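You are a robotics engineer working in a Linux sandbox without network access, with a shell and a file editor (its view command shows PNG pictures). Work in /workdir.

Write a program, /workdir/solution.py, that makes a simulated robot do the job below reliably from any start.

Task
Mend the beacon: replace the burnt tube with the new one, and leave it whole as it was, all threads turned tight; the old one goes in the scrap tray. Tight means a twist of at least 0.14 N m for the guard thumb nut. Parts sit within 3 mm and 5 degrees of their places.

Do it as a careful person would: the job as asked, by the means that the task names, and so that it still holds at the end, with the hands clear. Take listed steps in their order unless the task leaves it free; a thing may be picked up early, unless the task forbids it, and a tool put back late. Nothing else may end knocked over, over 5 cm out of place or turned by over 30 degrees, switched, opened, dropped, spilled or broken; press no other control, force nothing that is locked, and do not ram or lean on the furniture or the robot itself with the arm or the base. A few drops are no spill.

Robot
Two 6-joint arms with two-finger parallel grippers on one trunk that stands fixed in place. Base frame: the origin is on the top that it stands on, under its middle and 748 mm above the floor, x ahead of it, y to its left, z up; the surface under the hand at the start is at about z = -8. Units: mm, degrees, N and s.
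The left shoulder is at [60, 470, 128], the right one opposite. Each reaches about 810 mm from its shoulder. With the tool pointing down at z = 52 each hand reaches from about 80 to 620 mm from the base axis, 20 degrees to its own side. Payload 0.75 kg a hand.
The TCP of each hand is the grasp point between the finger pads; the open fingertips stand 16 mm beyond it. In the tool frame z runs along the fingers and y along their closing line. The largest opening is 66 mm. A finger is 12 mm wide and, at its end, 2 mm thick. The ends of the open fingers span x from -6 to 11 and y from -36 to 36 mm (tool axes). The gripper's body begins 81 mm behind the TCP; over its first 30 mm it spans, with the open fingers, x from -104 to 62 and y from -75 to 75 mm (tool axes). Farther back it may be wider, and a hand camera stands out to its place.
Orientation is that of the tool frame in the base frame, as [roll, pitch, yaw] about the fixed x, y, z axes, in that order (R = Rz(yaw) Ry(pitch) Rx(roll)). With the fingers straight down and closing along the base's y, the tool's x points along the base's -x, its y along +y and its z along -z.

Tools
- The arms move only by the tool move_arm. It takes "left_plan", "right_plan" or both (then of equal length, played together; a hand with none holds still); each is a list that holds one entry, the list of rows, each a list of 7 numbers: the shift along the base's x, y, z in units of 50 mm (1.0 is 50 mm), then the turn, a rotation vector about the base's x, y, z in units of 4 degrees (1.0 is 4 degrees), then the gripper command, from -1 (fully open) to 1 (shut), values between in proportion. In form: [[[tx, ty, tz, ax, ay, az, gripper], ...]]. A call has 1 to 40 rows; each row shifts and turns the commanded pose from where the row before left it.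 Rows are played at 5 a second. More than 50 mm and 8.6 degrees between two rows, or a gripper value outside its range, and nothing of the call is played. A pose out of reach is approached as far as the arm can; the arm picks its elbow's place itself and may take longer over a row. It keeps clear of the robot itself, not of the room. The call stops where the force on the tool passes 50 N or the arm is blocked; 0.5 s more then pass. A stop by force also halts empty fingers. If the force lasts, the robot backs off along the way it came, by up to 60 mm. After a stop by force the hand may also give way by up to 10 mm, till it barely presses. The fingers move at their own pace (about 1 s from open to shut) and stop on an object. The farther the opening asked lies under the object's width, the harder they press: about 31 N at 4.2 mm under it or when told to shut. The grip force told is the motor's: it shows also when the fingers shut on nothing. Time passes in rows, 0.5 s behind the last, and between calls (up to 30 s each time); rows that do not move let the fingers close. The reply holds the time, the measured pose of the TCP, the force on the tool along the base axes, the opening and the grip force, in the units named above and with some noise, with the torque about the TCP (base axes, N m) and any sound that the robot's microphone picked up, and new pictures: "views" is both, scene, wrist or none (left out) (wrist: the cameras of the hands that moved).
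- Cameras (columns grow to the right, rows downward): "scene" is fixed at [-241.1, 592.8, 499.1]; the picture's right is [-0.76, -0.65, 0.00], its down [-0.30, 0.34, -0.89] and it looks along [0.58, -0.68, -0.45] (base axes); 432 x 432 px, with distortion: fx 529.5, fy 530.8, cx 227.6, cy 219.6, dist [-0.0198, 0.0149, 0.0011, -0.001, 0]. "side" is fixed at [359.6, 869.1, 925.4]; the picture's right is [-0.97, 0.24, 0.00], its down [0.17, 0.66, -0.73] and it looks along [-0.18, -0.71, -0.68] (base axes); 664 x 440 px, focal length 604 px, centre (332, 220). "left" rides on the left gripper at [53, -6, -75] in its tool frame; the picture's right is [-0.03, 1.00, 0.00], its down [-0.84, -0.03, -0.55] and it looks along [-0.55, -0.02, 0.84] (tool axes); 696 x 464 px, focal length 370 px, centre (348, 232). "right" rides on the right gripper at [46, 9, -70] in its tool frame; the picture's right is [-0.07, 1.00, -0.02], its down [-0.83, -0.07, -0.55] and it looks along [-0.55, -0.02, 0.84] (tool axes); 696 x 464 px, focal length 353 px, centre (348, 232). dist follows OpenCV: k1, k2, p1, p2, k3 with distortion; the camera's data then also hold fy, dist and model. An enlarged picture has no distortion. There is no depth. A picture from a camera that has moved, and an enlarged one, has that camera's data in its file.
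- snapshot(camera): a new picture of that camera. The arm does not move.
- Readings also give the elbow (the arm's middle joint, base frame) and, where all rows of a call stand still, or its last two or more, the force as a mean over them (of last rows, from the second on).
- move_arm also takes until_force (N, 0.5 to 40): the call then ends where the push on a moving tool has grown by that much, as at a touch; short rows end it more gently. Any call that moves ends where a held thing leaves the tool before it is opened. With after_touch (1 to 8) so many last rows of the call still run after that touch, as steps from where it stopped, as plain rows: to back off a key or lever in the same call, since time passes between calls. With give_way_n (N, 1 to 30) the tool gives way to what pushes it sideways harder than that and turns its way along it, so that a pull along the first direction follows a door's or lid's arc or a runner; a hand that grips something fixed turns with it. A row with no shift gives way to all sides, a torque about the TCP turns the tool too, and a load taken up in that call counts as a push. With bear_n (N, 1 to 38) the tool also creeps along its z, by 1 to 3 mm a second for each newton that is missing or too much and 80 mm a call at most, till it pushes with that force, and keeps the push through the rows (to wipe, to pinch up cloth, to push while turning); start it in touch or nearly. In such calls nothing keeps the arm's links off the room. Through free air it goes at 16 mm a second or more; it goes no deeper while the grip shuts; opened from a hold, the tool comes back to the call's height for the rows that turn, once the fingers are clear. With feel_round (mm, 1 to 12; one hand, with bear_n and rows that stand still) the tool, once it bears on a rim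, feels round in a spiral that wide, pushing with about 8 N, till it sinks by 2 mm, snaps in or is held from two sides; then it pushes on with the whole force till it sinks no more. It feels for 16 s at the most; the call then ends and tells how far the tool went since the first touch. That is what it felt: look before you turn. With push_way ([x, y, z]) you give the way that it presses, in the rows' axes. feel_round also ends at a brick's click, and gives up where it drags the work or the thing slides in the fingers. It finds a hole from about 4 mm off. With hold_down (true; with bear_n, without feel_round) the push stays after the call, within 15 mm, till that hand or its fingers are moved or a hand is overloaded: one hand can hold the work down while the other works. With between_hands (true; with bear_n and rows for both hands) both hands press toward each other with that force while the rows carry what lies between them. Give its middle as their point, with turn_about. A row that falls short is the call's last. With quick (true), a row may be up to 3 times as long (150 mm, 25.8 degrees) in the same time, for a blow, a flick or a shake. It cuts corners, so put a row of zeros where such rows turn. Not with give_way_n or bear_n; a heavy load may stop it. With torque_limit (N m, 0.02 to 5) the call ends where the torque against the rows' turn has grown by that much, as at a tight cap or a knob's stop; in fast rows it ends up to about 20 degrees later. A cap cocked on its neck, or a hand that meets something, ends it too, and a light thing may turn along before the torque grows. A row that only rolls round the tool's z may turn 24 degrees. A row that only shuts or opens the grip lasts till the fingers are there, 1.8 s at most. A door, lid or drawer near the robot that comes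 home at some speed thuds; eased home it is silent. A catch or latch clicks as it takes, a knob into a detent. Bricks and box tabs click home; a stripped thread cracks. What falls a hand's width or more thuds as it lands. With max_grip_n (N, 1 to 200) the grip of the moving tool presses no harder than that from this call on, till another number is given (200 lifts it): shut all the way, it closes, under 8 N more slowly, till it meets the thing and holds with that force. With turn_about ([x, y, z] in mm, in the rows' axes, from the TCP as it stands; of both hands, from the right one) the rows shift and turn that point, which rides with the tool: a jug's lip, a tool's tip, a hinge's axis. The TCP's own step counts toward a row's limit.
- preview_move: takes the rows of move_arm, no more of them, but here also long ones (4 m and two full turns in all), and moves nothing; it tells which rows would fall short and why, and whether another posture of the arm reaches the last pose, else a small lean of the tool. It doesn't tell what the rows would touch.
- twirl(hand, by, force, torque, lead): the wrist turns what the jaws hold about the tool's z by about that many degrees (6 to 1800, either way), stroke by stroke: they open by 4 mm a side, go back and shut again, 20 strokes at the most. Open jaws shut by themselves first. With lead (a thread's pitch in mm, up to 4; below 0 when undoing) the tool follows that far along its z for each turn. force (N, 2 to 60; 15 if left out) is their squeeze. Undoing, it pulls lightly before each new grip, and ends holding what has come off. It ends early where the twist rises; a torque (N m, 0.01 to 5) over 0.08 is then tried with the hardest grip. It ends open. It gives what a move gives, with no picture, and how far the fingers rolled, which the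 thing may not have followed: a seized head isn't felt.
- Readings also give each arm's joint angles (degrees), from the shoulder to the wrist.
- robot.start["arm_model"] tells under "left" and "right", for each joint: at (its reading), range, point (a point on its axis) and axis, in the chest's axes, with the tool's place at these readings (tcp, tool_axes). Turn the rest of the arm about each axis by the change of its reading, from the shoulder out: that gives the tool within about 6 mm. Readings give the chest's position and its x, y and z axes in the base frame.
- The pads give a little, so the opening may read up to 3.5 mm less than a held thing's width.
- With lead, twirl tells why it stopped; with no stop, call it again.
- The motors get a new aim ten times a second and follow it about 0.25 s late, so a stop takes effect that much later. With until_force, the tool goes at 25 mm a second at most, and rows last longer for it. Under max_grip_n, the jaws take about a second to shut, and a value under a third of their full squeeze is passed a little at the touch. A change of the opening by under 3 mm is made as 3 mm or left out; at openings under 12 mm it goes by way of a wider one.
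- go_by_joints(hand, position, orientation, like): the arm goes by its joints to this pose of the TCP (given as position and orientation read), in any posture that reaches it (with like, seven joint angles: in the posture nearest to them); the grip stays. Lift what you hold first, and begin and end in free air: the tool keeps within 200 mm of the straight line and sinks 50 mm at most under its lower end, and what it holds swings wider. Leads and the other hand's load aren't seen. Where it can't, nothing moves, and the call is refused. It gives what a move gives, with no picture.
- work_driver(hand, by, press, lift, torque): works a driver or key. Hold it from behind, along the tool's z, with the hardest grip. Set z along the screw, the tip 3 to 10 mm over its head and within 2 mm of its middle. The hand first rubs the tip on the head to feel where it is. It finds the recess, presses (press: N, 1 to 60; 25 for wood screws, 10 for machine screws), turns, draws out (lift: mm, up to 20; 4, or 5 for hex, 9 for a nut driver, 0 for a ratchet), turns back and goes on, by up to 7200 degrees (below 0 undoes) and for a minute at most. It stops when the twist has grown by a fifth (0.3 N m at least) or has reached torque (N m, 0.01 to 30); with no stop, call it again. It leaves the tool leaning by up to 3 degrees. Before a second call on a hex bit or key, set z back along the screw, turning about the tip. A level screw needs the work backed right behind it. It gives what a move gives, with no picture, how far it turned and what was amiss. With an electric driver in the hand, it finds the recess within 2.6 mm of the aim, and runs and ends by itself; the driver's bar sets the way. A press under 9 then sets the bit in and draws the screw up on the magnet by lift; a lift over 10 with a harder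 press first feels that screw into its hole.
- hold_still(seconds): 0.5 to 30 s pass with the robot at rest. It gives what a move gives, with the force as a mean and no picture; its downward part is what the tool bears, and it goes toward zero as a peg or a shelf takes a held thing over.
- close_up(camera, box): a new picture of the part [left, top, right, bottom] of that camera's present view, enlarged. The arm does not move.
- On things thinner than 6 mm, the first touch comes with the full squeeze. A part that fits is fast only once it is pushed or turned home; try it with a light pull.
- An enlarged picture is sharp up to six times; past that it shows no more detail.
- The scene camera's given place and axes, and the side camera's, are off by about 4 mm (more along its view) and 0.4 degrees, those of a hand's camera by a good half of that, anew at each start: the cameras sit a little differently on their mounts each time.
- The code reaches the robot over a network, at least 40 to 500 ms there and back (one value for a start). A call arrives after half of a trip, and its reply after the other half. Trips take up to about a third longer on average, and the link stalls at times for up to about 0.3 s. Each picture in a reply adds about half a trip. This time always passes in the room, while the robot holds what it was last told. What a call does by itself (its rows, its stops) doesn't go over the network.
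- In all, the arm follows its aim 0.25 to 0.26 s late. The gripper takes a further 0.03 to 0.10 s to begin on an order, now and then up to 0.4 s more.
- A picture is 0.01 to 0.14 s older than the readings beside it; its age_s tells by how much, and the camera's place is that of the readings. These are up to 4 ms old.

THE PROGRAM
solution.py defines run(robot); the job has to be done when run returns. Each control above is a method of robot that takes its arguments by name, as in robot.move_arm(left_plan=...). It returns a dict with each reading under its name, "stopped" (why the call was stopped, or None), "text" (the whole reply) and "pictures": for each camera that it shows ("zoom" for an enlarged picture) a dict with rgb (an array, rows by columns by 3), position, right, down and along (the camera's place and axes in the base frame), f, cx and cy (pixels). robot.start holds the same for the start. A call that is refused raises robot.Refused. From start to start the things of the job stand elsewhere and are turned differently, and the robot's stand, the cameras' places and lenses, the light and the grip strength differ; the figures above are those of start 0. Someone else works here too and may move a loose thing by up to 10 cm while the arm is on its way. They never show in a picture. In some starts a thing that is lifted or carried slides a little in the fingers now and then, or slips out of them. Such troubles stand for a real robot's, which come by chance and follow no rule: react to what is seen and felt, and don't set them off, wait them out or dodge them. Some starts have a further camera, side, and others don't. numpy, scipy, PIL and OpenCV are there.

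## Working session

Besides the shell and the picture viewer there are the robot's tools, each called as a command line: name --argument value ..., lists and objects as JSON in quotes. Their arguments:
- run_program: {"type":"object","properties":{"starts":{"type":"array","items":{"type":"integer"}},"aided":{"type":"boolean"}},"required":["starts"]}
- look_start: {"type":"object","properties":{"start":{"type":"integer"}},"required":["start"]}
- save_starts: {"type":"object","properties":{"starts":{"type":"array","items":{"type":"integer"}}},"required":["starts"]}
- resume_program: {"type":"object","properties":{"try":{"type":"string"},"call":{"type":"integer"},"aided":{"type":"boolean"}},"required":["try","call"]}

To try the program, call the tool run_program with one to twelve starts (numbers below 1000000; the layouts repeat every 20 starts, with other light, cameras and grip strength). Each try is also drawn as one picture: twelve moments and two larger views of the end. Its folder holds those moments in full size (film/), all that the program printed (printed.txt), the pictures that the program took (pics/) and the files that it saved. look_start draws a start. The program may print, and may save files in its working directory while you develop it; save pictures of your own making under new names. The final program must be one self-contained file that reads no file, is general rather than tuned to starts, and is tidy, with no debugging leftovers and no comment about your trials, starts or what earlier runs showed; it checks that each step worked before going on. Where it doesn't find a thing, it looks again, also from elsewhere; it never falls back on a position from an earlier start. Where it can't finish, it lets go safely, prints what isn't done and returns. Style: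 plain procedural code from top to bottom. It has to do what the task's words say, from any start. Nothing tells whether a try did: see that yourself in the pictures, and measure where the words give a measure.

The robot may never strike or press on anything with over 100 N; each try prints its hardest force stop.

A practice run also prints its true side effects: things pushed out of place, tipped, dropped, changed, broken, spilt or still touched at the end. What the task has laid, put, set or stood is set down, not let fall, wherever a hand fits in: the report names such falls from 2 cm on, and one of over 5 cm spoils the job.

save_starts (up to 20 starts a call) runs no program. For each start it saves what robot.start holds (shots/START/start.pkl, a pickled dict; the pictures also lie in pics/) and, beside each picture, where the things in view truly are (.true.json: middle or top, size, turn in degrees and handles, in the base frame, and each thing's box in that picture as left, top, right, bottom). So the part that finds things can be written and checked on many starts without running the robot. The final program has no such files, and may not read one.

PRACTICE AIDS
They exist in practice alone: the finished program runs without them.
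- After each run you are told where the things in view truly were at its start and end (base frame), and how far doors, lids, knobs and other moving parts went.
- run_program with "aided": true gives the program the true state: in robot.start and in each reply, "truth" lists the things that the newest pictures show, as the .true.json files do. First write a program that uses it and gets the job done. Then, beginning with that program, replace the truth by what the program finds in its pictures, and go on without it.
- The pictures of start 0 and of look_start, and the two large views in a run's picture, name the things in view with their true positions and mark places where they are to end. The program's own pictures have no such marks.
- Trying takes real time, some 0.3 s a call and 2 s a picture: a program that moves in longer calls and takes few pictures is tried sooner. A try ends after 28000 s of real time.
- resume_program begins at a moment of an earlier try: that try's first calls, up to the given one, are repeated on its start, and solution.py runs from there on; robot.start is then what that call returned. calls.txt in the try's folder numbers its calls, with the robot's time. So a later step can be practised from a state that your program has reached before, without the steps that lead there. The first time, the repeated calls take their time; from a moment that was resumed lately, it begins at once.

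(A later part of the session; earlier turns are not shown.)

```bash
cd /workdir && cat src/p1* src/p2*
```

```text
"""Mend the beacon: take it apart, change the tube and put it together again.

Lengths are in mm, angles in degrees. A pose is a point p and a rotation R.
Things are measured by fitting their outlines to the hand cameras' pictures.
"""
import cv2
import numpy as np
from scipy import ndimage
from scipy.spatial import ConvexHull
from scipy.spatial.transform import Rotation

S = {}  # what is known: readings, calibration, where the things are
HANDS = ("left", "right")
UP = np.array([0.0, 0.0, 1.0])


class Slipped(Exception):
    """A part is not between the fingers any more."""


# ---------------------------------------------------------------- geometry

def norm(v):
    return np.linalg.norm(v, axis=-1)


def unit(v):
    return v / np.maximum(1e-9, norm(v))[..., None]


def turn(vector):
    return cv2.Rodrigues(np.radians(np.array(vector, float)))[0]


def turn_vector(R):
    return Rotation.from_matrix(R).as_rotvec(degrees=True)


def yawed(angle):
    return turn(UP * angle)


def heading(v):
    return np.degrees(np.arctan2(v[1], v[0]))


def tilt(R):
    return np.degrees(np.arccos(np.clip(R[2, 2], -1, 1)))


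def wrap(angle):
    return (angle + 180) % 360 - 180


def leaning(angle, towards):
    """The turn that tips an upright thing's top towards a heading."""
    return turn(yawed(towards)[:, 1] * angle)


def down(yaw, lean=0):
    """Fingers down, the camera towards yaw, the hand leaning to the camera's side."""
    return yawed(yaw) @ turn([0, lean, 0]) @ np.diag([1.0, -1.0, -1.0])


# -------------------------------------------------------------------- arms

SHOULDER = {"left": np.array([60.0, 470, 128]), "right": np.array([60.0, -470, 128])}
UPPER_ARM, FOREARM, WRIST_TO_TCP = 305.9, 300.0, 199.75
JOINT_LOW = {"left": [-150, -20, 26, -130, 20, -167],
             "right": [-150, -3, 26, -130, 20, -167]}  # a wall stands behind the right arm
JOINT_HIGH = [150, 77, 158, 130, 120, 167]
PLAY = np.outer([-1, 1], [0.25, 0.55, 0.38, 0.12, 0.12, 0.25])  # leads that overcome friction
SAG = np.array([0, 2.2, 1.7, 1.7, 1.7, 0]) / 1000  # degrees per mm of lever
STIFFNESS = np.array([1.4, 3.9, 3.8, 0.87, 1.5, 0.45])  # N m per degree
MOST_PUSH = 4.9  # a motor that aims farther beyond its joint counts as blocked
DROOP = np.array([0, 0, 0, 0.55, 0.2, 0])
TIP = np.array([3.3, 0, 16])  # midway between the fingertips, tool frame


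def chain(hand, q):
    """The tool's pose at the joint angles q, with each joint's axis and pivot."""
    waist = yawed(q[0])
    upper = waist @ turn([0, q[1], 0])
    fore = upper @ turn([0, q[2], 0])
    rolled = fore @ yawed(q[3])
    R = rolled @ turn([0, q[4], 0]) @ yawed(q[5])
    elbow = SHOULDER[hand] + upper[:, 2] * UPPER_ARM
    wrist = elbow + fore[:, 2] * FOREARM
    axes = np.array([UP, waist[:, 1], waist[:, 1], fore[:, 2], rolled[:, 1], R[:, 2]])
    pivots = np.array([SHOULDER[hand], SHOULDER[hand], elbow, wrist, wrist, wrist])
    return wrist + R[:, 2] * WRIST_TO_TCP, R, axes, pivots


def solve(hand, p, R):
    """The joint angles that give a pose."""
    w = p - R[:, 2] * WRIST_TO_TCP - SHOULDER[hand]
    cosine = (w @ w - UPPER_ARM ** 2 - FOREARM ** 2) / (2 * UPPER_ARM * FOREARM)
    bend = np.arccos(np.clip(cosine, -1, 1))
    lift = heading([w[2], norm(w[:2])]) - heading(
        [UPPER_ARM + FOREARM * np.cos(bend), FOREARM * np.sin(bend)])
    M = (yawed(heading(w)) @ turn([0, lift + np.degrees(bend), 0])).T @ R
    return np.array([heading(w), lift, np.degrees(bend), heading(M[:, 2]), tilt(M),
                     heading([-M[2, 0], M[2, 1]])])


def read_pose(hand):
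    R = Rotation.from_euler("xyz", S["now"][hand + "_orientation"], degrees=True)
    return np.array(S["now"][hand + "_position"], float), R.as_matrix()


def droop(hand, q):
    """How far the hand's weight bends the wrist beyond what its motors read."""
    _, R, axes, _ = chain(hand, q)
    return DROOP * (axes[:, 1] * R[0, 2] - axes[:, 0] * R[1, 2])


def sag(hand, q):
    """How far the motors have to aim beyond q to bear the arm's weight."""
    p, _, axes, pivots = chain(hand, q)
    return SAG * np.cross(axes, p - pivots)[:, 2]


def corrected(hand, read, errors):
    """The true pose for a read one.

    errors: six joint offsets, the arm's shift, the camera's shift and its turn.
    """
    q = solve(hand, *read)
    p, R = chain(hand, q + errors[:6] + droop(hand, q))[:2]
    return p + errors[6:9], R


def pose(hand):
    return corrected(hand, read_pose(hand), S["errors"][hand])


def joints(hand):
    return solve(hand, *read_pose(hand))


def joints_for(hand, p, R):
    errors = S["errors"][hand]
    q = solve(hand, p - errors[6:9], R) - errors[:6]
    return q - droop(hand, q)


def overreach(hand, p, R):
    """The vector by which a pose is too far from the shoulder."""
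    wrist = p - R[:, 2] * WRIST_TO_TCP - SHOULDER[hand]
    return unit(wrist) * max(0, norm(wrist) - 597)


def strain(hand, p, R):
    """How far a pose lies outside the arm's easy reach; 0 inside it."""
    q = joints_for(hand, p, R)
    arm = np.linspace(SHOULDER[hand], p - R[:, 2] * WRIST_TO_TCP, 25)
    by_mast = max(0, 78 - norm(arm[:, :2] - [-10, 0]).min())
    return abs(q - np.clip(q, JOINT_LOW[hand], JOINT_HIGH)).sum() + norm(overreach(hand, p, R)) + by_mast


def opening(hand):
    return S["now"][hand + "_width"]


def call(control, **arguments):
    reply = getattr(S["robot"], control)(**arguments)
    S["now"] = {**S["now"], **reply}
    S["heard"] += str(reply.get("heard", ""))
    return reply


def row(hand, shift=(0, 0, 0), rotation=(0, 0, 0), width=None):
    width = S["width"][hand] if width is None else width
    return np.r_[np.divide(shift, 50), np.divide(rotation, 4), np.clip(1 - width / 33, -1, 1)].tolist()


def lead_of(hand):
    """How far each motor aims beyond what bears the arm's weight."""
    q = joints(hand)
    return wrap(solve(hand, *S["aim"][hand]) - q - sag(hand, q))


def aim_with(hand, lead):
    q = joints(hand)
    return chain(hand, q + sag(hand, q) + lead)[:2]


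def mend_aim(hand, lead):
    """With nothing in the way a motor leads by no more than its friction; the rest is an error of tracking."""
    bounds = S["play"][hand]
    drift = bounds.mean(0) - np.clip(bounds.mean(0), -0.25, 0.25)
    S["aim"][hand], S["play"][hand] = aim_with(hand, np.clip(lead, *bounds) - drift), bounds - drift


def play(hand, rows, **options):
    """Play rows and keep track of the motors' aim; tell why the rows were stopped, if they were."""
    for i in range(0, len(rows), 40):
        reply = call("move_arm", **{hand + "_plan": [rows[i:i + 40]]}, **options)
        p, R = S["aim"][hand]
        for played in np.array(rows[i:i + 40]):
            p, R = p + 50 * played[:3], turn(4 * played[3:6]) @ R
        stopped = reply["stopped"] or "out of reach" * ("out of reach" in reply["text"])
        S["aim"][hand] = p, R
        for arm in HANDS if reply["stopped"] else [hand] * bool(stopped):  # its motors now aim at where it is
            mend_aim(arm, S["play"][arm].mean(0))
        watch_hold(hand)
        if stopped:
            return stopped
    return ""


def collided(stopped):
    return bool(stopped) and "left the tool" not in stopped and "out of reach" not in stopped


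def grip(hand, width, force=200):
    S["width"][hand] = min(width, 66)
    play(hand, [row(hand)] * 2, max_grip_n=force)


def plan_rows(hand, goal, step, push=0):
    """Rows that lead straight to the joint angles goal, and the lead against friction at their end.

    push: how much farther the motors are to aim in order to bear on something.
    """
    start, bounds = joints(hand), S["play"][hand]
    first, last = chain(hand, start)[0], chain(hand, goal)[0]
    excess = lead_of(hand)
    pushed = excess - np.clip(excess, *bounds)
    span = max(norm(last - first), norm(chain(hand, goal + push)[0] - chain(hand, start + pushed)[0]))
    count = int(span / step) + 1
    while True:
        rows, (p, R), q, lead = [], S["aim"][hand], start, excess - pushed
        for share in np.arange(1, count + 1) / count:
            next_q = solve(hand, first + (last - first) * share, chain(hand, start + (goal - start) * share)[1])
            q, lead = next_q, np.clip(lead + 12 * (wrap(next_q - q) + push), *bounds)
            aim = chain(hand, q + sag(hand, q) + lead + pushed + (push - pushed) * share)
            rows.append(row(hand, aim[0] - p, turn_vector(aim[1] @ R.T)))
            p, R = aim[:2]
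        sizes = np.maximum(norm(np.array(rows)[:, :3]) / 0.98, norm(np.array(rows)[:, 3:6]) / 2.1)
        if sizes.max() < 1 or count > 200:
            return rows + [row(hand)] * int(sizes[-1] > 0.3), lead
        count = max(count + 1, int(count * np.median(sizes)))


def move(hand, p, R, step=30):
    """One straight move; how it falls short teaches the friction in each joint."""
    goal = joints_for(hand, p - overreach(hand, p, R), R)
    rows, lead = plan_rows(hand, goal, step)
    stopped = play(hand, rows)
    if not stopped:
        used = S["play"][hand] == lead
        learnt = S["play"][hand] + (used + 0.4 * used[::-1]) * wrap(goal - joints(hand))
        low, high = np.clip(learnt, PLAY - PLAY[1] - 0.5, PLAY + PLAY[1] + 0.5)
        S["play"][hand] = np.array([np.minimum(low, high - 0.05), np.maximum(high, low + 0.05)])
    return stopped


def working_point(hand):
    """The point of the tool frame that has to be exact: the fingertips or the foot of their load."""
    return S["held"][hand]["p"] if hand in S["held"] else TIP


def miss(hand, p, R):
    at, now_R = pose(hand)
    return at - p + (now_R - R) @ working_point(hand)


def by_wrist(hand, p, R, most=2, way=UP):
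    """The pose, tipped a little so that the wrist alone makes up for a small sideways miss."""
    (at, now_R), point, wrist = pose(hand), working_point(hand), -UP * WRIST_TO_TCP
    aside = at - p + (now_R - R) @ wrist
    aside -= way * (aside @ way)
    lever = R @ (wrist - point)
    tipped = turn(np.degrees(np.cross(lever, aside * (norm(aside) < most))) / (lever @ lever)) @ R
    return p + (R - tipped) @ point, tipped


def settle(hand, p, R, within=0.6, tries=6):
    """Move until the hand rests sideways within a tolerance of a pose."""
    for _ in range(tries):
        off = miss(hand, p, R)
        level = abs(off[2]) < max(1.5, 2.5 * within)
        if level and norm(off[:2]) < within and norm(turn_vector(R @ pose(hand)[1].T)) < 1.2:
            return
        move(hand, *by_wrist(hand, p + UP * off[2] * level, R))


def lower(hand, p, R, step=5, way=-UP):
    """Creep along a line to p. Tell how far short the hand stayed on meeting something."""
    short, stalls, free = -miss(hand, p, R) @ way, 0, S["play"][hand]
    while short > 0.6 and stalls < 2:
        stride = min(step, short)
        stopped = move(hand, *by_wrist(hand, p - way * (short - stride), R, 5, way))
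        left = -miss(hand, p, R) @ way
        stalls = 2 if collided(stopped) else stalls + 1 if short - left < 0.25 * stride else 0
        if short - left > 0.8 * stride:
            free = S["play"][hand]
        short = left
    S["play"][hand] = free
    return short


def press(hand, p, R, force, step=6):
    """Keep a pose against something while the fingertips bear on it with a force."""
    goal = joints_for(hand, p, R)
    at, now_R, axes, pivots = chain(hand, goal)
    push = np.cross(axes, at + now_R @ TIP - pivots) @ force / 1000 / STIFFNESS
    push /= max(1, abs(push).max() / MOST_PUSH)
    return play(hand, plan_rows(hand, goal, step, push)[0] + [row(hand)])


def ease(hand):
    """Take back the push that the motors have built up."""
    (p, R), (slack_p, slack_R) = S["aim"][hand], aim_with(hand, S["play"][hand].mean(0))
    shift, rotation = slack_p - p, turn_vector(slack_R @ R.T)
    count = int(norm(shift) / 10 + norm(rotation) / 5) + 1
    play(hand, [row(hand, shift / count, rotation / count)] * count)


def rise(hand, by, step=30):
    p, R = pose(hand)
    move(hand, p + UP * by, R, step)

# ------------------------------------------------------------------ shapes
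# A shape is a list of convex solids and a list of creases. An edge is a row:
# point, direction, shade (1: lighter inside, -1: darker inside, 0: either).

def outline(corners, step=1.5, shade=0):
    corners = np.array(corners, float)
    sides = np.roll(corners, -1, axis=0) - corners
    run = np.r_[0, np.cumsum(norm(sides))]
    at = np.arange(step / 2, run[-1], step)
    i = np.searchsorted(run, at) - 1
    along = unit(sides[i])
    return np.c_[corners[i] + along * (at - run[i])[:, None], along, np.full(len(at), shade)]


def hoop(r, z, x=0, count=36):
    a = np.linspace(0, 2 * np.pi, count, endpoint=False)
    return np.c_[x + r * np.cos(a), r * np.sin(a), np.full(count, z)]


def circle(r, z, x=0, shade=0):
    return outline(hoop(r, z, x, 90), np.clip(r / 10, 1.2, 3), shade)


def solid(points, shade=0, step=1.5, seen=True, opaque=True):
    points = np.array(points, float)
    planes = np.unique(ConvexHull(points).equations.round(3), axis=0)
    return dict(points=points, planes=planes, shade=shade, step=step, seen=seen, opaque=opaque)


def lathe(profile, x=0, **looks):
    return solid(np.vstack([hoop(r, z, x) for r, z in profile]), **looks)


def box(xs, ys, zs):
    return np.array([[x, y, z] for x in xs for y in ys for z in zs], float)


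def slab(x, y, r, profile):
    """A block with round corners, given by how far its side steps in at each height."""
    corners = box((r - x, x - r), (r - y, y - r), (0,))
    return solid([c + point for c in corners for inset, z in profile
                  for point in hoop(r - inset, z, count=16) if (point * c > -1).all()], step=2.5)


COVERS = ("ring", "lens", "dome", "guard")  # from the tube outwards
STUDS = (60, -60)
GUARD_RIM = circle(38.95, 2.4)
GUARD_TABS = outline([[71.7, 10.7, 2.4], [-71.7, 10.7, 2.4], [-71.7, -10.7, 2.4], [71.7, -10.7, 2.4]], 2)
ARROW = outline([[0, -39.6, 0], [-4.6, -45.9, 0], [4.6, -45.9, 0]], 1, 1)
SHAPES = {
    "base": ([slab(79.7, 50.6, 5.8, [(4.75, 0), (1.4, -1.4), (0, -4.75), (0.1, -26.2), (1, -28.3)])]
             + [lathe([(2.9, 4.9), (2.9, 20.4), (1.9, 21.7)], x, shade=1) for x in STUDS]
             + [lathe([(7.7, 0), (7.7, 4.9)], x, shade=-1) for x in STUDS],
             [circle(34.4, 3.85, shade=-1), ARROW]),
    "tube": ([lathe([(19.85, 0), (19.85, 3.1)]),
              lathe([(11.85, 3.1), (11.85, 18.2), (11.05, 19)]),
              lathe([(5, 19), (9.5, 26), (9.5, 47), (3, 50)], seen=False)],
             [circle(11.45, 18.6)]),
    "ring": ([lathe([(19.6, 0), (20.15, 11.35), (12.25, 15)])], [circle(20.15, 11.35), circle(12.25, 15)]),
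    "lens": ([lathe([(22.7, 0), (23.15, 5), (23.15, 56.5), (20.6, 60.15)])], []),
    "dome": ([lathe([(32.9, 4.6), (32.9, 4.7)]),
              lathe([(27.15, 4.7), (27.15, 62.6), (23.2, 70), (8, 74.5)])], []),
    "guard": ([lathe([(11.35, 76.4), (11.35, 91.4), (10.35, 92.4)]),
               lathe([(35, 3), (35, 70), (20, 80)], seen=False, opaque=False),
               lathe([(38.95, 0), (38.95, 2.4)], seen=False),
               solid(box((-71.7, 71.7), (-10.7, 10.7), (0, 2.4)), seen=False)],
              [GUARD_RIM[abs(GUARD_RIM[:, 1]) > 9.3], GUARD_TABS[abs(GUARD_TABS[:, 0]) > 38],
               circle(28.3, 2.4), circle(10.95, 92)] + [circle(3.4, 2.4, x) for x in STUDS]),
    "nut": ([lathe([(10.35, 2.5), (10.35, 13.3)], step=1)], [circle(10.35, 13.3), circle(3.2, 13.3)]),
    "tray": ([solid(box((-75, 75), (-59, 59), (0, 39)))], []),
}
FROM_THE_SIDE = {  # what shows of a part that lies
    "guard": ([*SHAPES["guard"][0][:2], lathe([(38.95, 0), (38.95, 2.4)], step=2.5, opaque=False)]
              + [solid(box((39 * x, 71.7 * x), (-10.7, 10.7), (0, 2.4)), step=2.5, opaque=False) for x in (1, -1)]
              + [solid(np.vstack([hoop(1.2, z, count=12) + bar for z in (2.4, 62)]), step=3, opaque=False)
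                 for bar in box((-24, 24), (-24, 24), (0,))], []),
    "nut": ([lathe([(8.8, 4), (10.35, 4.9), (10.35, 12.65), (9.65, 13.3)], step=1),
             lathe([(7.55, 0), (7.55, 4)], step=1)], [circle(7.55, 0), circle(2.65, 0), circle(3, 13.3)]),
}
BLOCK = SHAPES["base"][0][0]
BASE_HEIGHT = 34
SEAT = {"tube": 0, "ring": 3.1, "lens": 0, "dome": 0, "guard": 5, "nut": 7.2}  # over the base's top
NOTHING = dict(p=np.zeros(3), R=np.eye(3), size=1, shape=([], []))
HAND_POINTS = np.vstack([  # the rail, the two camera brackets and the wrist
    box((-19, 0, 19), np.linspace(-76, 76, 11), (-75,)),
    box((42, 62), (-15, 0, 15), (-72, -95)),
    box((-104, -80, -55), (-25, 0, 25), (-100, -125, -150)),
    box((-32, 32), (-38, 0, 38), (-120, -160, -200, -235))])
CAMERA = np.array([50, 0, -73])  # about where a hand's camera is, tool frame


def finger_sections(width):
    """The corners of one finger at its tip, its middle and its root."""
    sections = (box((-1.7, 8.35), (0, 1.66), (16,)), box((-17.5, 17.7), (4.2, 21.3), (-30,)),
                box((-29, 29), (5, 28), (-40, -60)))
    return [corners + [0, width / 2 + 0.25, 0] for corners in sections]


def fingers(p, R, width):
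    tip, middle, root = finger_sections(width)
    solids = [solid(np.vstack([middle, end]) * [1, side, 1], shade=-1, seen=end is tip)
              for side in (1, -1) for end in (tip, root)]
    return dict(p=p, R=R, size=1, shape=(solids, []))


def thing(kind, p, R):
    shape = tilt(R) > 45 and FROM_THE_SIDE.get(kind) or SHAPES[kind]
    return dict(kind=kind, p=np.array(p, float), R=R, size=S["size"], shape=shape)


def to_world(t, points):
    return t["p"] + np.asarray(points) @ t["R"].T * t["size"]


def to_local(t, points):
    return (points - t["p"]) @ t["R"] / t["size"]


def along_with(t, other, p, R):
    """The pose that is to another thing as (p, R) is to t."""
    return to_world(other, to_local(t, p)), other["R"] @ t["R"].T @ R


def seated(kind, x=0):
    """A part in its place on the base."""
    return thing(kind, to_world(S["base"], [x, 0, SEAT[kind]]), S["base"]["R"])


def assembly(parts):
    """The shape of the base with parts, given as (kind, x), in their places."""
    solids, creases = map(list, SHAPES["base"])
    for kind, x in parts:
        at = np.array([x, 0, SEAT[kind]])
        for s in SHAPES[kind][0]:
            planes = np.c_[s["planes"][:, :3], s["planes"] @ np.r_[-at, 1]]
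            solids.append(dict(s, points=s["points"] + at, planes=planes))
        creases += [crease + np.r_[at, 0, 0, 0, 0] for crease in SHAPES[kind][1]]
    return solids, creases
```

```bash
cd /workdir && cat src/p3* src/p4*
```

```text
# ---------------------------------------------------------------- pictures

def aim_camera(view, errors):
    """Give a view the camera's true pose."""
    p, R = corrected(view["hand"], view["read"], errors)
    view["C"] = p + R @ (view["mount"][0] + errors[9:12])
    view["R"] = R @ turn(errors[12:15]) @ view["mount"][1]
    view["fingers"] = dict(view["fingers"], p=p, R=R)
    return view


def look(hand):
    picture = call("snapshot", camera=hand)["pictures"][hand]
    p, R = read_pose(hand)
    axes = np.array([picture["right"], picture["down"], picture["along"]]).T
    view = dict(hand=hand, read=(p, R), fingers=fingers(p, R, opening(hand)),
                mount=(R.T @ (picture["position"] - p), R.T @ Rotation.from_matrix(axes).as_matrix()),
                image=cv2.GaussianBlur(picture["rgb"].astype(np.float32), (0, 0), 0.8),
                f=picture["f"], centre=np.array([picture["cx"], picture["cy"]]) - 0.5)
    return aim_camera(view, S["errors"][hand])


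def project(view, points):
    seen = (points - view["C"]) @ view["R"]
    return seen[..., :2] / np.maximum(seen[..., 2:], 1e-3) * view["f"] + view["centre"]


def at_height(view, pixel, z):
    ray = view["R"] @ np.r_[(pixel - view["centre"]) / view["f"], 1]
    return view["C"] + ray * (z - view["C"][2]) / ray[2]


def in_view(view, pixels):
    return ((pixels > 2) & (pixels < np.array(view["image"].shape[1::-1]) - 3)).all(-1)


def sample(image, pixels):
    """The image's values at any array of pixels."""
    flat = np.zeros((pixels.size // 2048 + 1, 1024, 2), np.float32)
    flat.flat[:pixels.size] = pixels.clip(-9, 9999).ravel()
    values = cv2.remap(image, flat, None, cv2.INTER_LINEAR, borderMode=cv2.BORDER_REPLICATE)
    values = values.reshape((-1,) + image.shape[2:])[:pixels.size // 2]
    return values.reshape(pixels.shape[:-1] + image.shape[2:])


def hues(view):
    """Red over green and green over blue, as logarithms."""
    if "hues" not in view:
        view["hues"] = -np.diff(np.log(cv2.GaussianBlur(view["image"], (0, 0), 1) + 8))
    return view["hues"]


def bare_table(view):
    """1 where the picture has the table's colour."""
    if "table" not in view:
        alike = norm(hues(view) - S["table hue"][view["hand"]]) < 0.085
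        light = view["image"].mean(-1)
        alike &= light > 45
        alike &= light > 0.5 * np.median(light[alike] if alike.any() else 0)
        view["table"] = cv2.medianBlur(alike.astype(np.uint8), 5).astype(np.float32)
    return view["table"]


def plain(view):
    """Where the picture is white or grey."""
    return norm(hues(view) - S["table hue"][view["hand"]] - [0.16, 0.14]) < 0.13


def redness(view):
    hue = hues(view) - S["table hue"][view["hand"]]
    return np.float32((hue[..., 0] > 0.6) & (hue[..., 1] < 0.6))


def blobs(mask, least):
    """The pixels of each patch in a mask, the largest first."""
    count, labels, stats, _ = cv2.connectedComponentsWithStats(mask.astype(np.uint8))
    order = sorted(range(1, count), key=lambda i: -stats[i, cv2.CC_STAT_AREA])
    return [np.argwhere(labels == i)[:, ::-1] for i in order if stats[i, cv2.CC_STAT_AREA] > least]


# ---------------------------------------------------------- fitting shapes

def hidden(t, points, camera, margin):
    """Which points a thing hides from a camera."""
    points, camera = to_local(t, points), to_local(t, camera)
    result = np.zeros(len(points), bool)
    for s in t["shape"][0]:
        if s["opaque"]:
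            a = points @ s["planes"][:, :3].T + s["planes"][:, 3] - margin
            b = s["planes"] @ np.r_[camera, 1] - margin
            crossing = a / np.where(abs(a - b) < 1e-9, 1e-9, a - b)
            enters = np.where(a > b, crossing, 0).max(1, initial=0)
            result |= enters < np.where(a <= b, crossing, 1).min(1, initial=1)
    return result


def edges(view, t, others=()):
    """The edges of a thing that a view should show."""
    solids, creases = t["shape"]
    camera, found = to_local(t, view["C"]), list(creases)
    for s in solids:
        if s["seen"]:
            ahead = unit(s["points"].mean(0) - camera)
            across = unit(np.cross(ahead, [0.6, 0.1, 0.2]))
            seen = (s["points"] - camera) @ np.array([across, np.cross(ahead, across), ahead]).T
            flat = (1000 * seen[:, :2] / np.maximum(seen[:, 2:], 1)).astype(np.float32)
            rim = cv2.convexHull(flat, clockwise=True, returnPoints=False)[:, 0]
            found.append(outline(s["points"][rim], s["step"], s["shade"]))
    E = np.vstack(found)
    E = np.c_[to_world(t, E[:, :3]), E[:, 3:6] @ t["R"].T, E[:, 6]]
    E = E[~hidden(t, E[:, :3], view["C"], -0.3)]
    for other in others:
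        E = E[~hidden(other, E[:, :3], view["C"], 0.7)]
    return E


def shown(view, t, others=()):
    """The share of a thing's edges that is in the picture and clear of the fingers and of other things."""
    pixels = project(view, edges(view, t, [*others, view["fingers"]])[:, :3])
    return in_view(view, pixels).sum() / max(len(edges(view, t)), 1)


def edge_pixels(view, E):
    pixels = project(view, E[:, :3])
    along = unit(project(view, E[:, :3] + 0.2 * E[:, 3:6]) - pixels)
    return pixels, along[:, ::-1] * [-1, 1]


def gain_for(t):
    """The clear lens has faint edges."""
    return 2 if t.get("kind") == "lens" else 1


def match_edges(view, E, reach, gain=1):
    """For each edge point: itself, its pixel and normal, the way to the picture's edge, a weight."""
    E = E[in_view(view, project(view, E[:, :3]))]
    pixels, normals = edge_pixels(view, E)
    steps = np.arange(-reach - 1.5, reach + 1.6, 0.5)
    across = pixels[:, None] + steps[:, None] * normals[:, None]
    along = (normals[:, ::-1] * [1.5, -1.5])[:, None]
    profile = sum(sample(view["image"], across + k * along) for k in (-1, 0, 1)) / 3
    change = gain * (profile[:, 2:] - profile[:, :-2])
    slope, steps = norm(change), steps[2:-2]
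    before, here, after = slope[:, :-2], slope[:, 1:-1], slope[:, 2:]
    peak = (here >= before) & (here > after) & (change[:, 1:-1].sum(-1) * E[:, 6:] <= 0)
    merit = peak * np.sqrt(np.clip(here - 3, 0, 40)) * np.exp(-(steps / reach) ** 2)
    best = np.arange(len(E)), merit.argmax(1)
    found = merit[best] > 0
    finer = 0.25 * (before - after)[best] / np.minimum((before - 2 * here + after)[best], -1e-6)
    weights = np.clip((here[best] - 3) / 6, 0, 1) * found
    return E[:, :3], pixels, normals, steps[best[1]] + finer * found, weights


def robust_step(J, misses, weights, spread, x, sigma):
    """A least-squares step that discounts stray edges and keeps x within about sigma."""
    step = np.zeros(len(x))
    for _ in range(4):
        w = 0.3 * weights / (spread + (misses - J @ step) ** 2 / spread) ** 2
        step = np.linalg.solve(J.T @ (J * w[:, None]) + np.diag(1 / sigma ** 2),
                               J.T @ (w * misses) - x / sigma ** 2)
    return step


def moved(t, x):
    return dict(t, p=t["p"] + x[:3], R=turn(x[3:6]) @ t["R"])


def fit(views, t, sigma, others=(), reaches=(6, 4, 3, 2, 2)):
    """Shift and turn a thing, by about sigma, onto its edges. "match" is the share found."""
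    sigma, x = np.maximum(sigma, 1e-3), np.zeros(6)
    for reach in reaches:
        now, rows = moved(t, x), []
        for view in views:
            E = edges(view, now, [*others, view["fingers"]])
            points, _, normals, misses, weights = match_edges(view, E, reach, gain_for(t))
            seen = (points - view["C"]) @ view["R"]
            slope = np.c_[normals, -(normals * seen[:, :2]).sum(1) / seen[:, 2]]
            slope = slope * view["f"] / seen[:, 2:] @ view["R"].T
            rows.append(np.c_[slope, np.radians(np.cross(points - now["p"], slope)), misses, weights])
        rows = np.vstack(rows)
        J, misses, weights = rows[:, :6], rows[:, 6], rows[:, 7]
        step = robust_step(J, misses, weights, reach / 2, x, sigma)
        x += step
    return dict(moved(t, x), match=weights @ (abs(misses - J @ step) < 1) / max(len(rows), 40))


def best_match(things):
    return max(filter(None, things), default=None, key=lambda t: t["match"])


def edge_field(view, gain=1):
    """The direction of the edges round each pixel, as a doubled angle."""
    if ("field", gain) not in view:
        gx, gy = cv2.Sobel(view["image"], -1, 1, 0) * gain / 8, cv2.Sobel(view["image"], -1, 0, 1) * gain / 8
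        xx, xy, yy = (gx * gx).sum(2), (gx * gy).sum(2), (gy * gy).sum(2)
        field = np.dstack([xx - yy, 2 * xy]) / (xx + yy + 30)[..., None]
        view["field", gain] = cv2.GaussianBlur(field, (0, 0), 1.5)
    return view["field", gain]


def search(view, guesses, span, sigma, others=(), tries=4):
    """Slide each guess over a span in x, y and z, and fit the likeliest places."""
    step = 3 * norm(guesses[0]["p"] - view["C"]) / view["f"]
    ticks = [np.arange(-int(s / step), int(s / step) + 1) * step for s in span]
    shifts = np.stack(np.meshgrid(*ticks), -1).reshape(-1, 3)
    likely = []
    for t in guesses:
        E = edges(view, t, others)
        E = E[::max(1, len(E) // 90)]
        nx, ny = edge_pixels(view, E)[1].T
        pixels = project(view, E[:, :3] + shifts[:, None])
        agreement = (sample(edge_field(view, gain_for(t)), pixels) * np.c_[nx * nx - ny * ny, 2 * nx * ny]).sum(-1)
        score = (agreement * in_view(view, pixels)).sum(1) / max(len(E), 1)
        for _ in range(tries):
            best = shifts[score.argmax()]
            likely.append((score.max(), dict(t, p=t["p"] + best)))
            score[norm(shifts - best) < 2.5 * step] = -1
    likely.sort(key=lambda pair: -pair[0])
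    return best_match(fit([view], t, sigma, others) for _, t in likely[:tries])


def spun(t, angles):
    return [dict(t, R=yawed(angle) @ t["R"]) for angle in angles]


def raised(t, by):
    return dict(t, p=t["p"] + UP * by)


# --------------------------------------------------- the table and its map

CELL = 5
GRID = np.stack(np.meshgrid(np.arange(-200, 700, CELL), np.arange(-650, 700, CELL), 0.0,
                            indexing="ij"), -1)[:, :, 0]
HOME = {"left": np.array([330.0, 380, 330]), "right": np.array([310.0, -330, 330])}


def table_height():
    return S["level"] - BASE_HEIGHT * S["size"]


def cells(points):
    index = np.round((points[..., :2] - GRID[0, 0, :2]) / CELL).astype(int)
    return np.clip(index, 0, np.array(GRID.shape[:2]) - 1)


def body(t):
    return to_world(t, np.vstack([s["points"] for s in t["shape"][0]]))


def footprint(points):
    """The cells under a convex body."""
    rim = cv2.convexHull(cells(points)[:, ::-1].astype(np.int32))
    return cv2.fillConvexPoly(np.zeros(GRID.shape[:2], np.uint8), rim, 1) > 0


def distance_from(mask):
    return ndimage.distance_transform_edt(~mask) * CELL


def slope_leaflet(heights, table):
    """The leaflet is a wide board that leans back from a straight foot; bare table may show beneath it."""
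    foot = ndimage.binary_opening(heights > 0, np.ones((12, 1))) & np.roll(S["top"], 1, 0) & (GRID[..., 0] > 100)
    inner = GRID[foot & (distance_from(~table) > 20)]
    lines = [(abs((inner @ yawed(yaw))[:, 0] - x).clip(0, 12).sum(), yaw, x)
             for yaw in range(-40, 41) for x in range(100, 700, 4)]
    _, yaw, x = min(lines)
    depth, along, _ = np.moveaxis(GRID @ yawed(yaw) - [x, 0, 0], -1, 0)
    ends = np.sort(along[foot & (abs(depth) < 15)])
    ends = max(np.split(ends, np.flatnonzero(np.diff(ends) > 110) + 1), key=len)
    if len(ends) * CELL > 180:
        board = (depth > -15) & (depth < 210) & (along > ends[0] - 10) & (along < ends[-1] + 10)
        heights[board] = np.maximum(0, 8 + 1.6 * depth[board])


def carve(views):
    """Map the heights of all that is not known by name: what hides the bare table is solid."""
    heights = np.full(GRID.shape[:2], 300.0)
    for view in views:
        for z in range(288, -1, -12):
            pixels = project(view, GRID + UP * (table_height() + z))
            empty = in_view(view, pixels) & (sample(bare_table(view), pixels) > 0.9)
            heights[empty] = np.minimum(heights[empty], z)
    heights = ndimage.median_filter(heights, 3)
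    for t in S["things"].values():
        heights[distance_from(footprint(body(t))) < 18] = 0
    patches = ndimage.label(ndimage.binary_opening(heights == 0, iterations=2))[0]
    S["top"] = patches == patches[tuple(cells(S["base"]["p"]))]
    table = footprint(GRID[S["top"]])
    heights[~table & (GRID[..., 0] > 200)] = 600  # walls
    slope_leaflet(heights, table)
    heights[(GRID[..., 0] < 30) & (abs(GRID[..., 1]) < 350)] = 0  # round the mast there is only air
    S["fixed"] = heights


def height_map(but=()):
    """How high things stand over the table, leaving out those named."""
    heights = S["fixed"].copy()
    x, y = GRID[..., 0], GRID[..., 1]
    heights[np.hypot(x, y) < 60] = 110  # the mast's foot
    heights[(x < 25) & (abs(y) < 30)] = 600  # and its pole
    for name, t in S["things"].items():
        for s in t["shape"][0] if name not in but else ():
            points = to_world(t, s["points"])
            under = footprint(points)
            heights[under] = np.maximum(heights[under], points[:, 2].max() - table_height())
    return heights


def hand_points(p, R, width):
    """Points all over the hand, but for its fingertips."""
    tip, middle, root = finger_sections(width)
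    finger = np.vstack([*np.linspace(tip, middle, 7)[1:], root])
    return p + np.vstack([finger, finger * [1, -1, 1], HAND_POINTS]) @ R.T


def crowding(heights, p, R, width):
    """0 where the hand has room to spare, growing as it comes near things or into them."""
    points = hand_points(p, R, width)
    total = 0
    for spread, weight in ((0, 1), (8, 0.3), (18, 0.05)):
        near = (points + hoop(spread, 0, count=6)[:, None]).reshape(-1, 3)
        depth = heights[tuple(cells(near).T)] + table_height() + 5 - near[:, 2]
        total += weight * (np.clip(depth.max(), 0, 20) + 40 * np.mean(depth > 20))
    return total


def hardship(hand, heights, p, R, width=66):
    return strain(hand, p, R) + crowding(heights, p, R, width)


def facing(target, R, distance, aside=0):
    """Where the TCP has to be for its camera to show a target clear of the fingers."""
    return target - R @ (CAMERA + distance * unit(np.array([-0.36, aside, 0.93])))


def survey(shift=0):
    """Look over the whole table from above with both hands."""
    for hand in HANDS:
        p, R = pose(hand)
        move(hand, [p[0] - 20, p[1], 330], R)
    views = []
    for hand, side in zip(HANDS, (1, -1)):
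        for x, y, lean in ((320, 200, 10), (210, 110, 10), (90, 100, 0), (90, 170, 22), (220, 240, 15)):
            move(hand, [x, side * (y + shift), 330], down(180, -lean), 45)
            views.append(look(hand))
        move(hand, HOME[hand], down(180), 45)
        views.append(look(hand))
        seen = np.vstack([hues(v)[v["image"].mean(-1) > 60] for v in views if v["hand"] == hand])
        counts = ndimage.gaussian_filter(np.histogram2d(*seen.T, 100, [[-1, 1], [-1, 1]])[0], 1)
        common = np.argwhere((counts == ndimage.maximum_filter(counts, 7)) & (counts > 0.2 * counts.max()))
        S["table hue"][hand] = min(common, key=sum) / 50 - 0.99  # the bluest common colour
    return views


# ------------------------------------------------------------- calibration

def whole_beacon(p, R):
    return dict(thing("base", p, R), shape=assembly(S["fitted"]))


def sight_beacon(views):
    """Find the whole beacon by its amber dome; give the views that agree on it, each with its fit."""
    found = []
    for view in views:
        hue = hues(view)
        amber = ndimage.binary_closing((hue[..., 0] > 0.3) & (hue[..., 1] > 0.7), iterations=4)
        for blob in blobs(amber, 400)[:3]:
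            guess = whole_beacon(at_height(view, blob.mean(0), 75) - UP * 45, np.eye(3))
            t = search(view, spun(guess, range(-180, 0, 9)), [20, 20, 0], [9, 9, 15, 3, 3, 5],
                       [view["fingers"]])
            if t["match"] > 0.5 and shown(view, t) > 0.4:
                found.append((view, t))
    if not found:
        return []
    best = max(found, key=lambda pair: pair[1]["match"] * shown(*pair))[1]
    found = [(view, t if t["R"][:, 0] @ best["R"][:, 0] > 0 else dict(t, R=t["R"] @ yawed(180)))
             for view, t in found]
    return [(view, t) for view, t in found
            if norm(t["p"] - best["p"]) < 90 and t["R"][:, 0] @ best["R"][:, 0] > 0.97]


def calibrate(sightings):
    """Find both arms' errors, and the beacon's place and size, from views of it and of the fingers."""
    def unpack(x):
        base = dict(whole_beacon(x[30:33], yawed(x[33])), size=1 + x[34])
        return dict(left=x[:15], right=x[15:30]), base

    def misses(x, pairs):
        errors, base = unpack(x)
        result = []
        for view, on_base, points, targets, normals, _ in pairs:
            aim_camera(view, errors[view["hand"]])
            pixels = project(view, to_world(base if on_base else view["fingers"], points))
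            result.append(((targets - pixels) * normals).sum(1))
        return np.concatenate(result)

    arm_sigma = [1.5, 1.5, 1.5, 3, 3, 3, 1, 1, 1, 2.2, 2.2, 2.2, 0.2, 0.2, 0.2]
    sigma = np.array(arm_sigma * 2 + [1e4, 1e4, 1e4, 1e4, 0.03])
    x = np.r_[np.zeros(30), sightings[-1][1]["p"], heading(sightings[-1][1]["R"][:, 0]), 0]
    fits = [(view, True, dict(t)) for view, t in sightings]
    for view in S["finger views"]:
        fits.append((view, False, fit([dict(view, fingers=NOTHING)], view["fingers"], [3, 3, 3, 0, 0, 0],
                                      reaches=(14, 10, 6, 4, 3, 2))))
    for reach, spreads in ((3, (50, 10, 3, 1)), (3, (1, 1)), (2, (0.7, 0.7))):
        pairs = []
        for view, on_base, t in fits:
            E = edges(view, t, [view["fingers"]] * on_base)
            points, pixels, normals, way, weights = match_edges(view, E, reach)
            pairs.append((view, on_base, to_local(t, points), pixels + normals * way[:, None], normals, weights))
        weights = np.concatenate([pair[-1] for pair in pairs])
        for spread in spreads:
            now = misses(x, pairs)
            J = np.array([now - misses(x + nudge, pairs) for nudge in np.eye(len(x)) / 1000]).T * 1000
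            x += robust_step(J, now, weights * max(spread, 1) ** 2, spread, x, sigma)
        left = misses(x, pairs)
        errors, base = unpack(x)
        fits = [(view, on_base, base if on_base else view["fingers"]) for view, on_base, _ in fits]
    S.update(errors=errors, size=base["size"], base=base, level=base["p"][2])
    S["things"]["base"] = base
    return np.mean(abs(left[weights > 0]) < 1)


def close_sightings(hand, count):
    """See the beacon from near by, in postures as unlike one another as there is room for."""
    heights, target = height_map(), S["base"]["p"] + UP * 20
    home = heading(SHOULDER[hand] - target)
    turns = [leaning(lean, home + side) @ down(yaw) for lean in (0, 15, 30, 45)
             for side in (-60, -30, 0, 30, 60) for yaw in home + np.arange(-100, 101, 25)]
    poses = [(facing(target, R, distance), R) for R in turns for distance in (215, 270)]
    poses = [(p, R) for p, R in poses if p[2] > target[2] + 125 and hardship(hand, heights, p, R) == 0]
    postures = np.array([joints_for(hand, *pair) for pair in poses]).reshape(-1, 6) * [1, 2, 2, 1.5, 1.5, 0.6]
    chosen = [postures[:, 1].argmax()] if poses else []
    while 0 < len(chosen) < count:
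        chosen.append(norm(postures[:, None] - postures[chosen]).min(1).argmax())
    sightings = []
    for i in sorted(set(chosen), key=lambda i: postures[i, 5]):
        if not sightings:
            move(hand, (poses[i][0] + HOME[hand] * [1, 1, 1.3]) / 2, down(180), 45)
        move(hand, *poses[i], 40)
        view = look(hand)
        t = search(view, [S["base"]], [20, 20, 0], [9, 9, 9, 3, 3, 3], [view["fingers"]])
        sightings.append((view, t))
    move(hand, (pose(hand)[0] + HOME[hand] * [1, 1, 1.3]) / 2, down(180), 45)
    move(hand, HOME[hand], down(180), 45)
    return [(view, t) for view, t in sightings if t["match"] > 0.45]


def take_bearings():
    """Survey the table, calibrate the arms on the beacon and give the views."""
    views = survey()
    sightings = sight_beacon(views)
    if not sightings:
        views += survey(60)
        sightings = sight_beacon(views)
    if not sightings:
        raise RuntimeError("the beacon was not found")
    S["finger views"] = views[2::3]
    calibrate(sightings)
    carve([aim_camera(view, S["errors"][view["hand"]]) for view in views])
    sightings = [(view, S["base"]) for view, _ in sightings]
    S["main"] = min(HANDS, key=lambda hand: norm(SHOULDER[hand] - S["base"]["p"]))
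    for hand in HANDS:
        closer = close_sightings(hand, 6 if hand == S["main"] else 4)
        sightings += closer
        views += [view for view, _ in closer]
    if calibrate(sightings) < 0.6:
        raise RuntimeError("the views of the beacon do not agree")
    arrow = [sum(sample(view["image"], project(view, to_world(S["base"], [0, y, 0]))).sum()
                 for view, _ in sightings) for y in (-43.5, 43.5)]
    if arrow[1] > arrow[0]:  # the base's -y is the side with the white arrow
        S["base"]["R"] = S["base"]["R"] @ yawed(180)
    return [aim_camera(view, S["errors"][view["hand"]]) for view in views]
```

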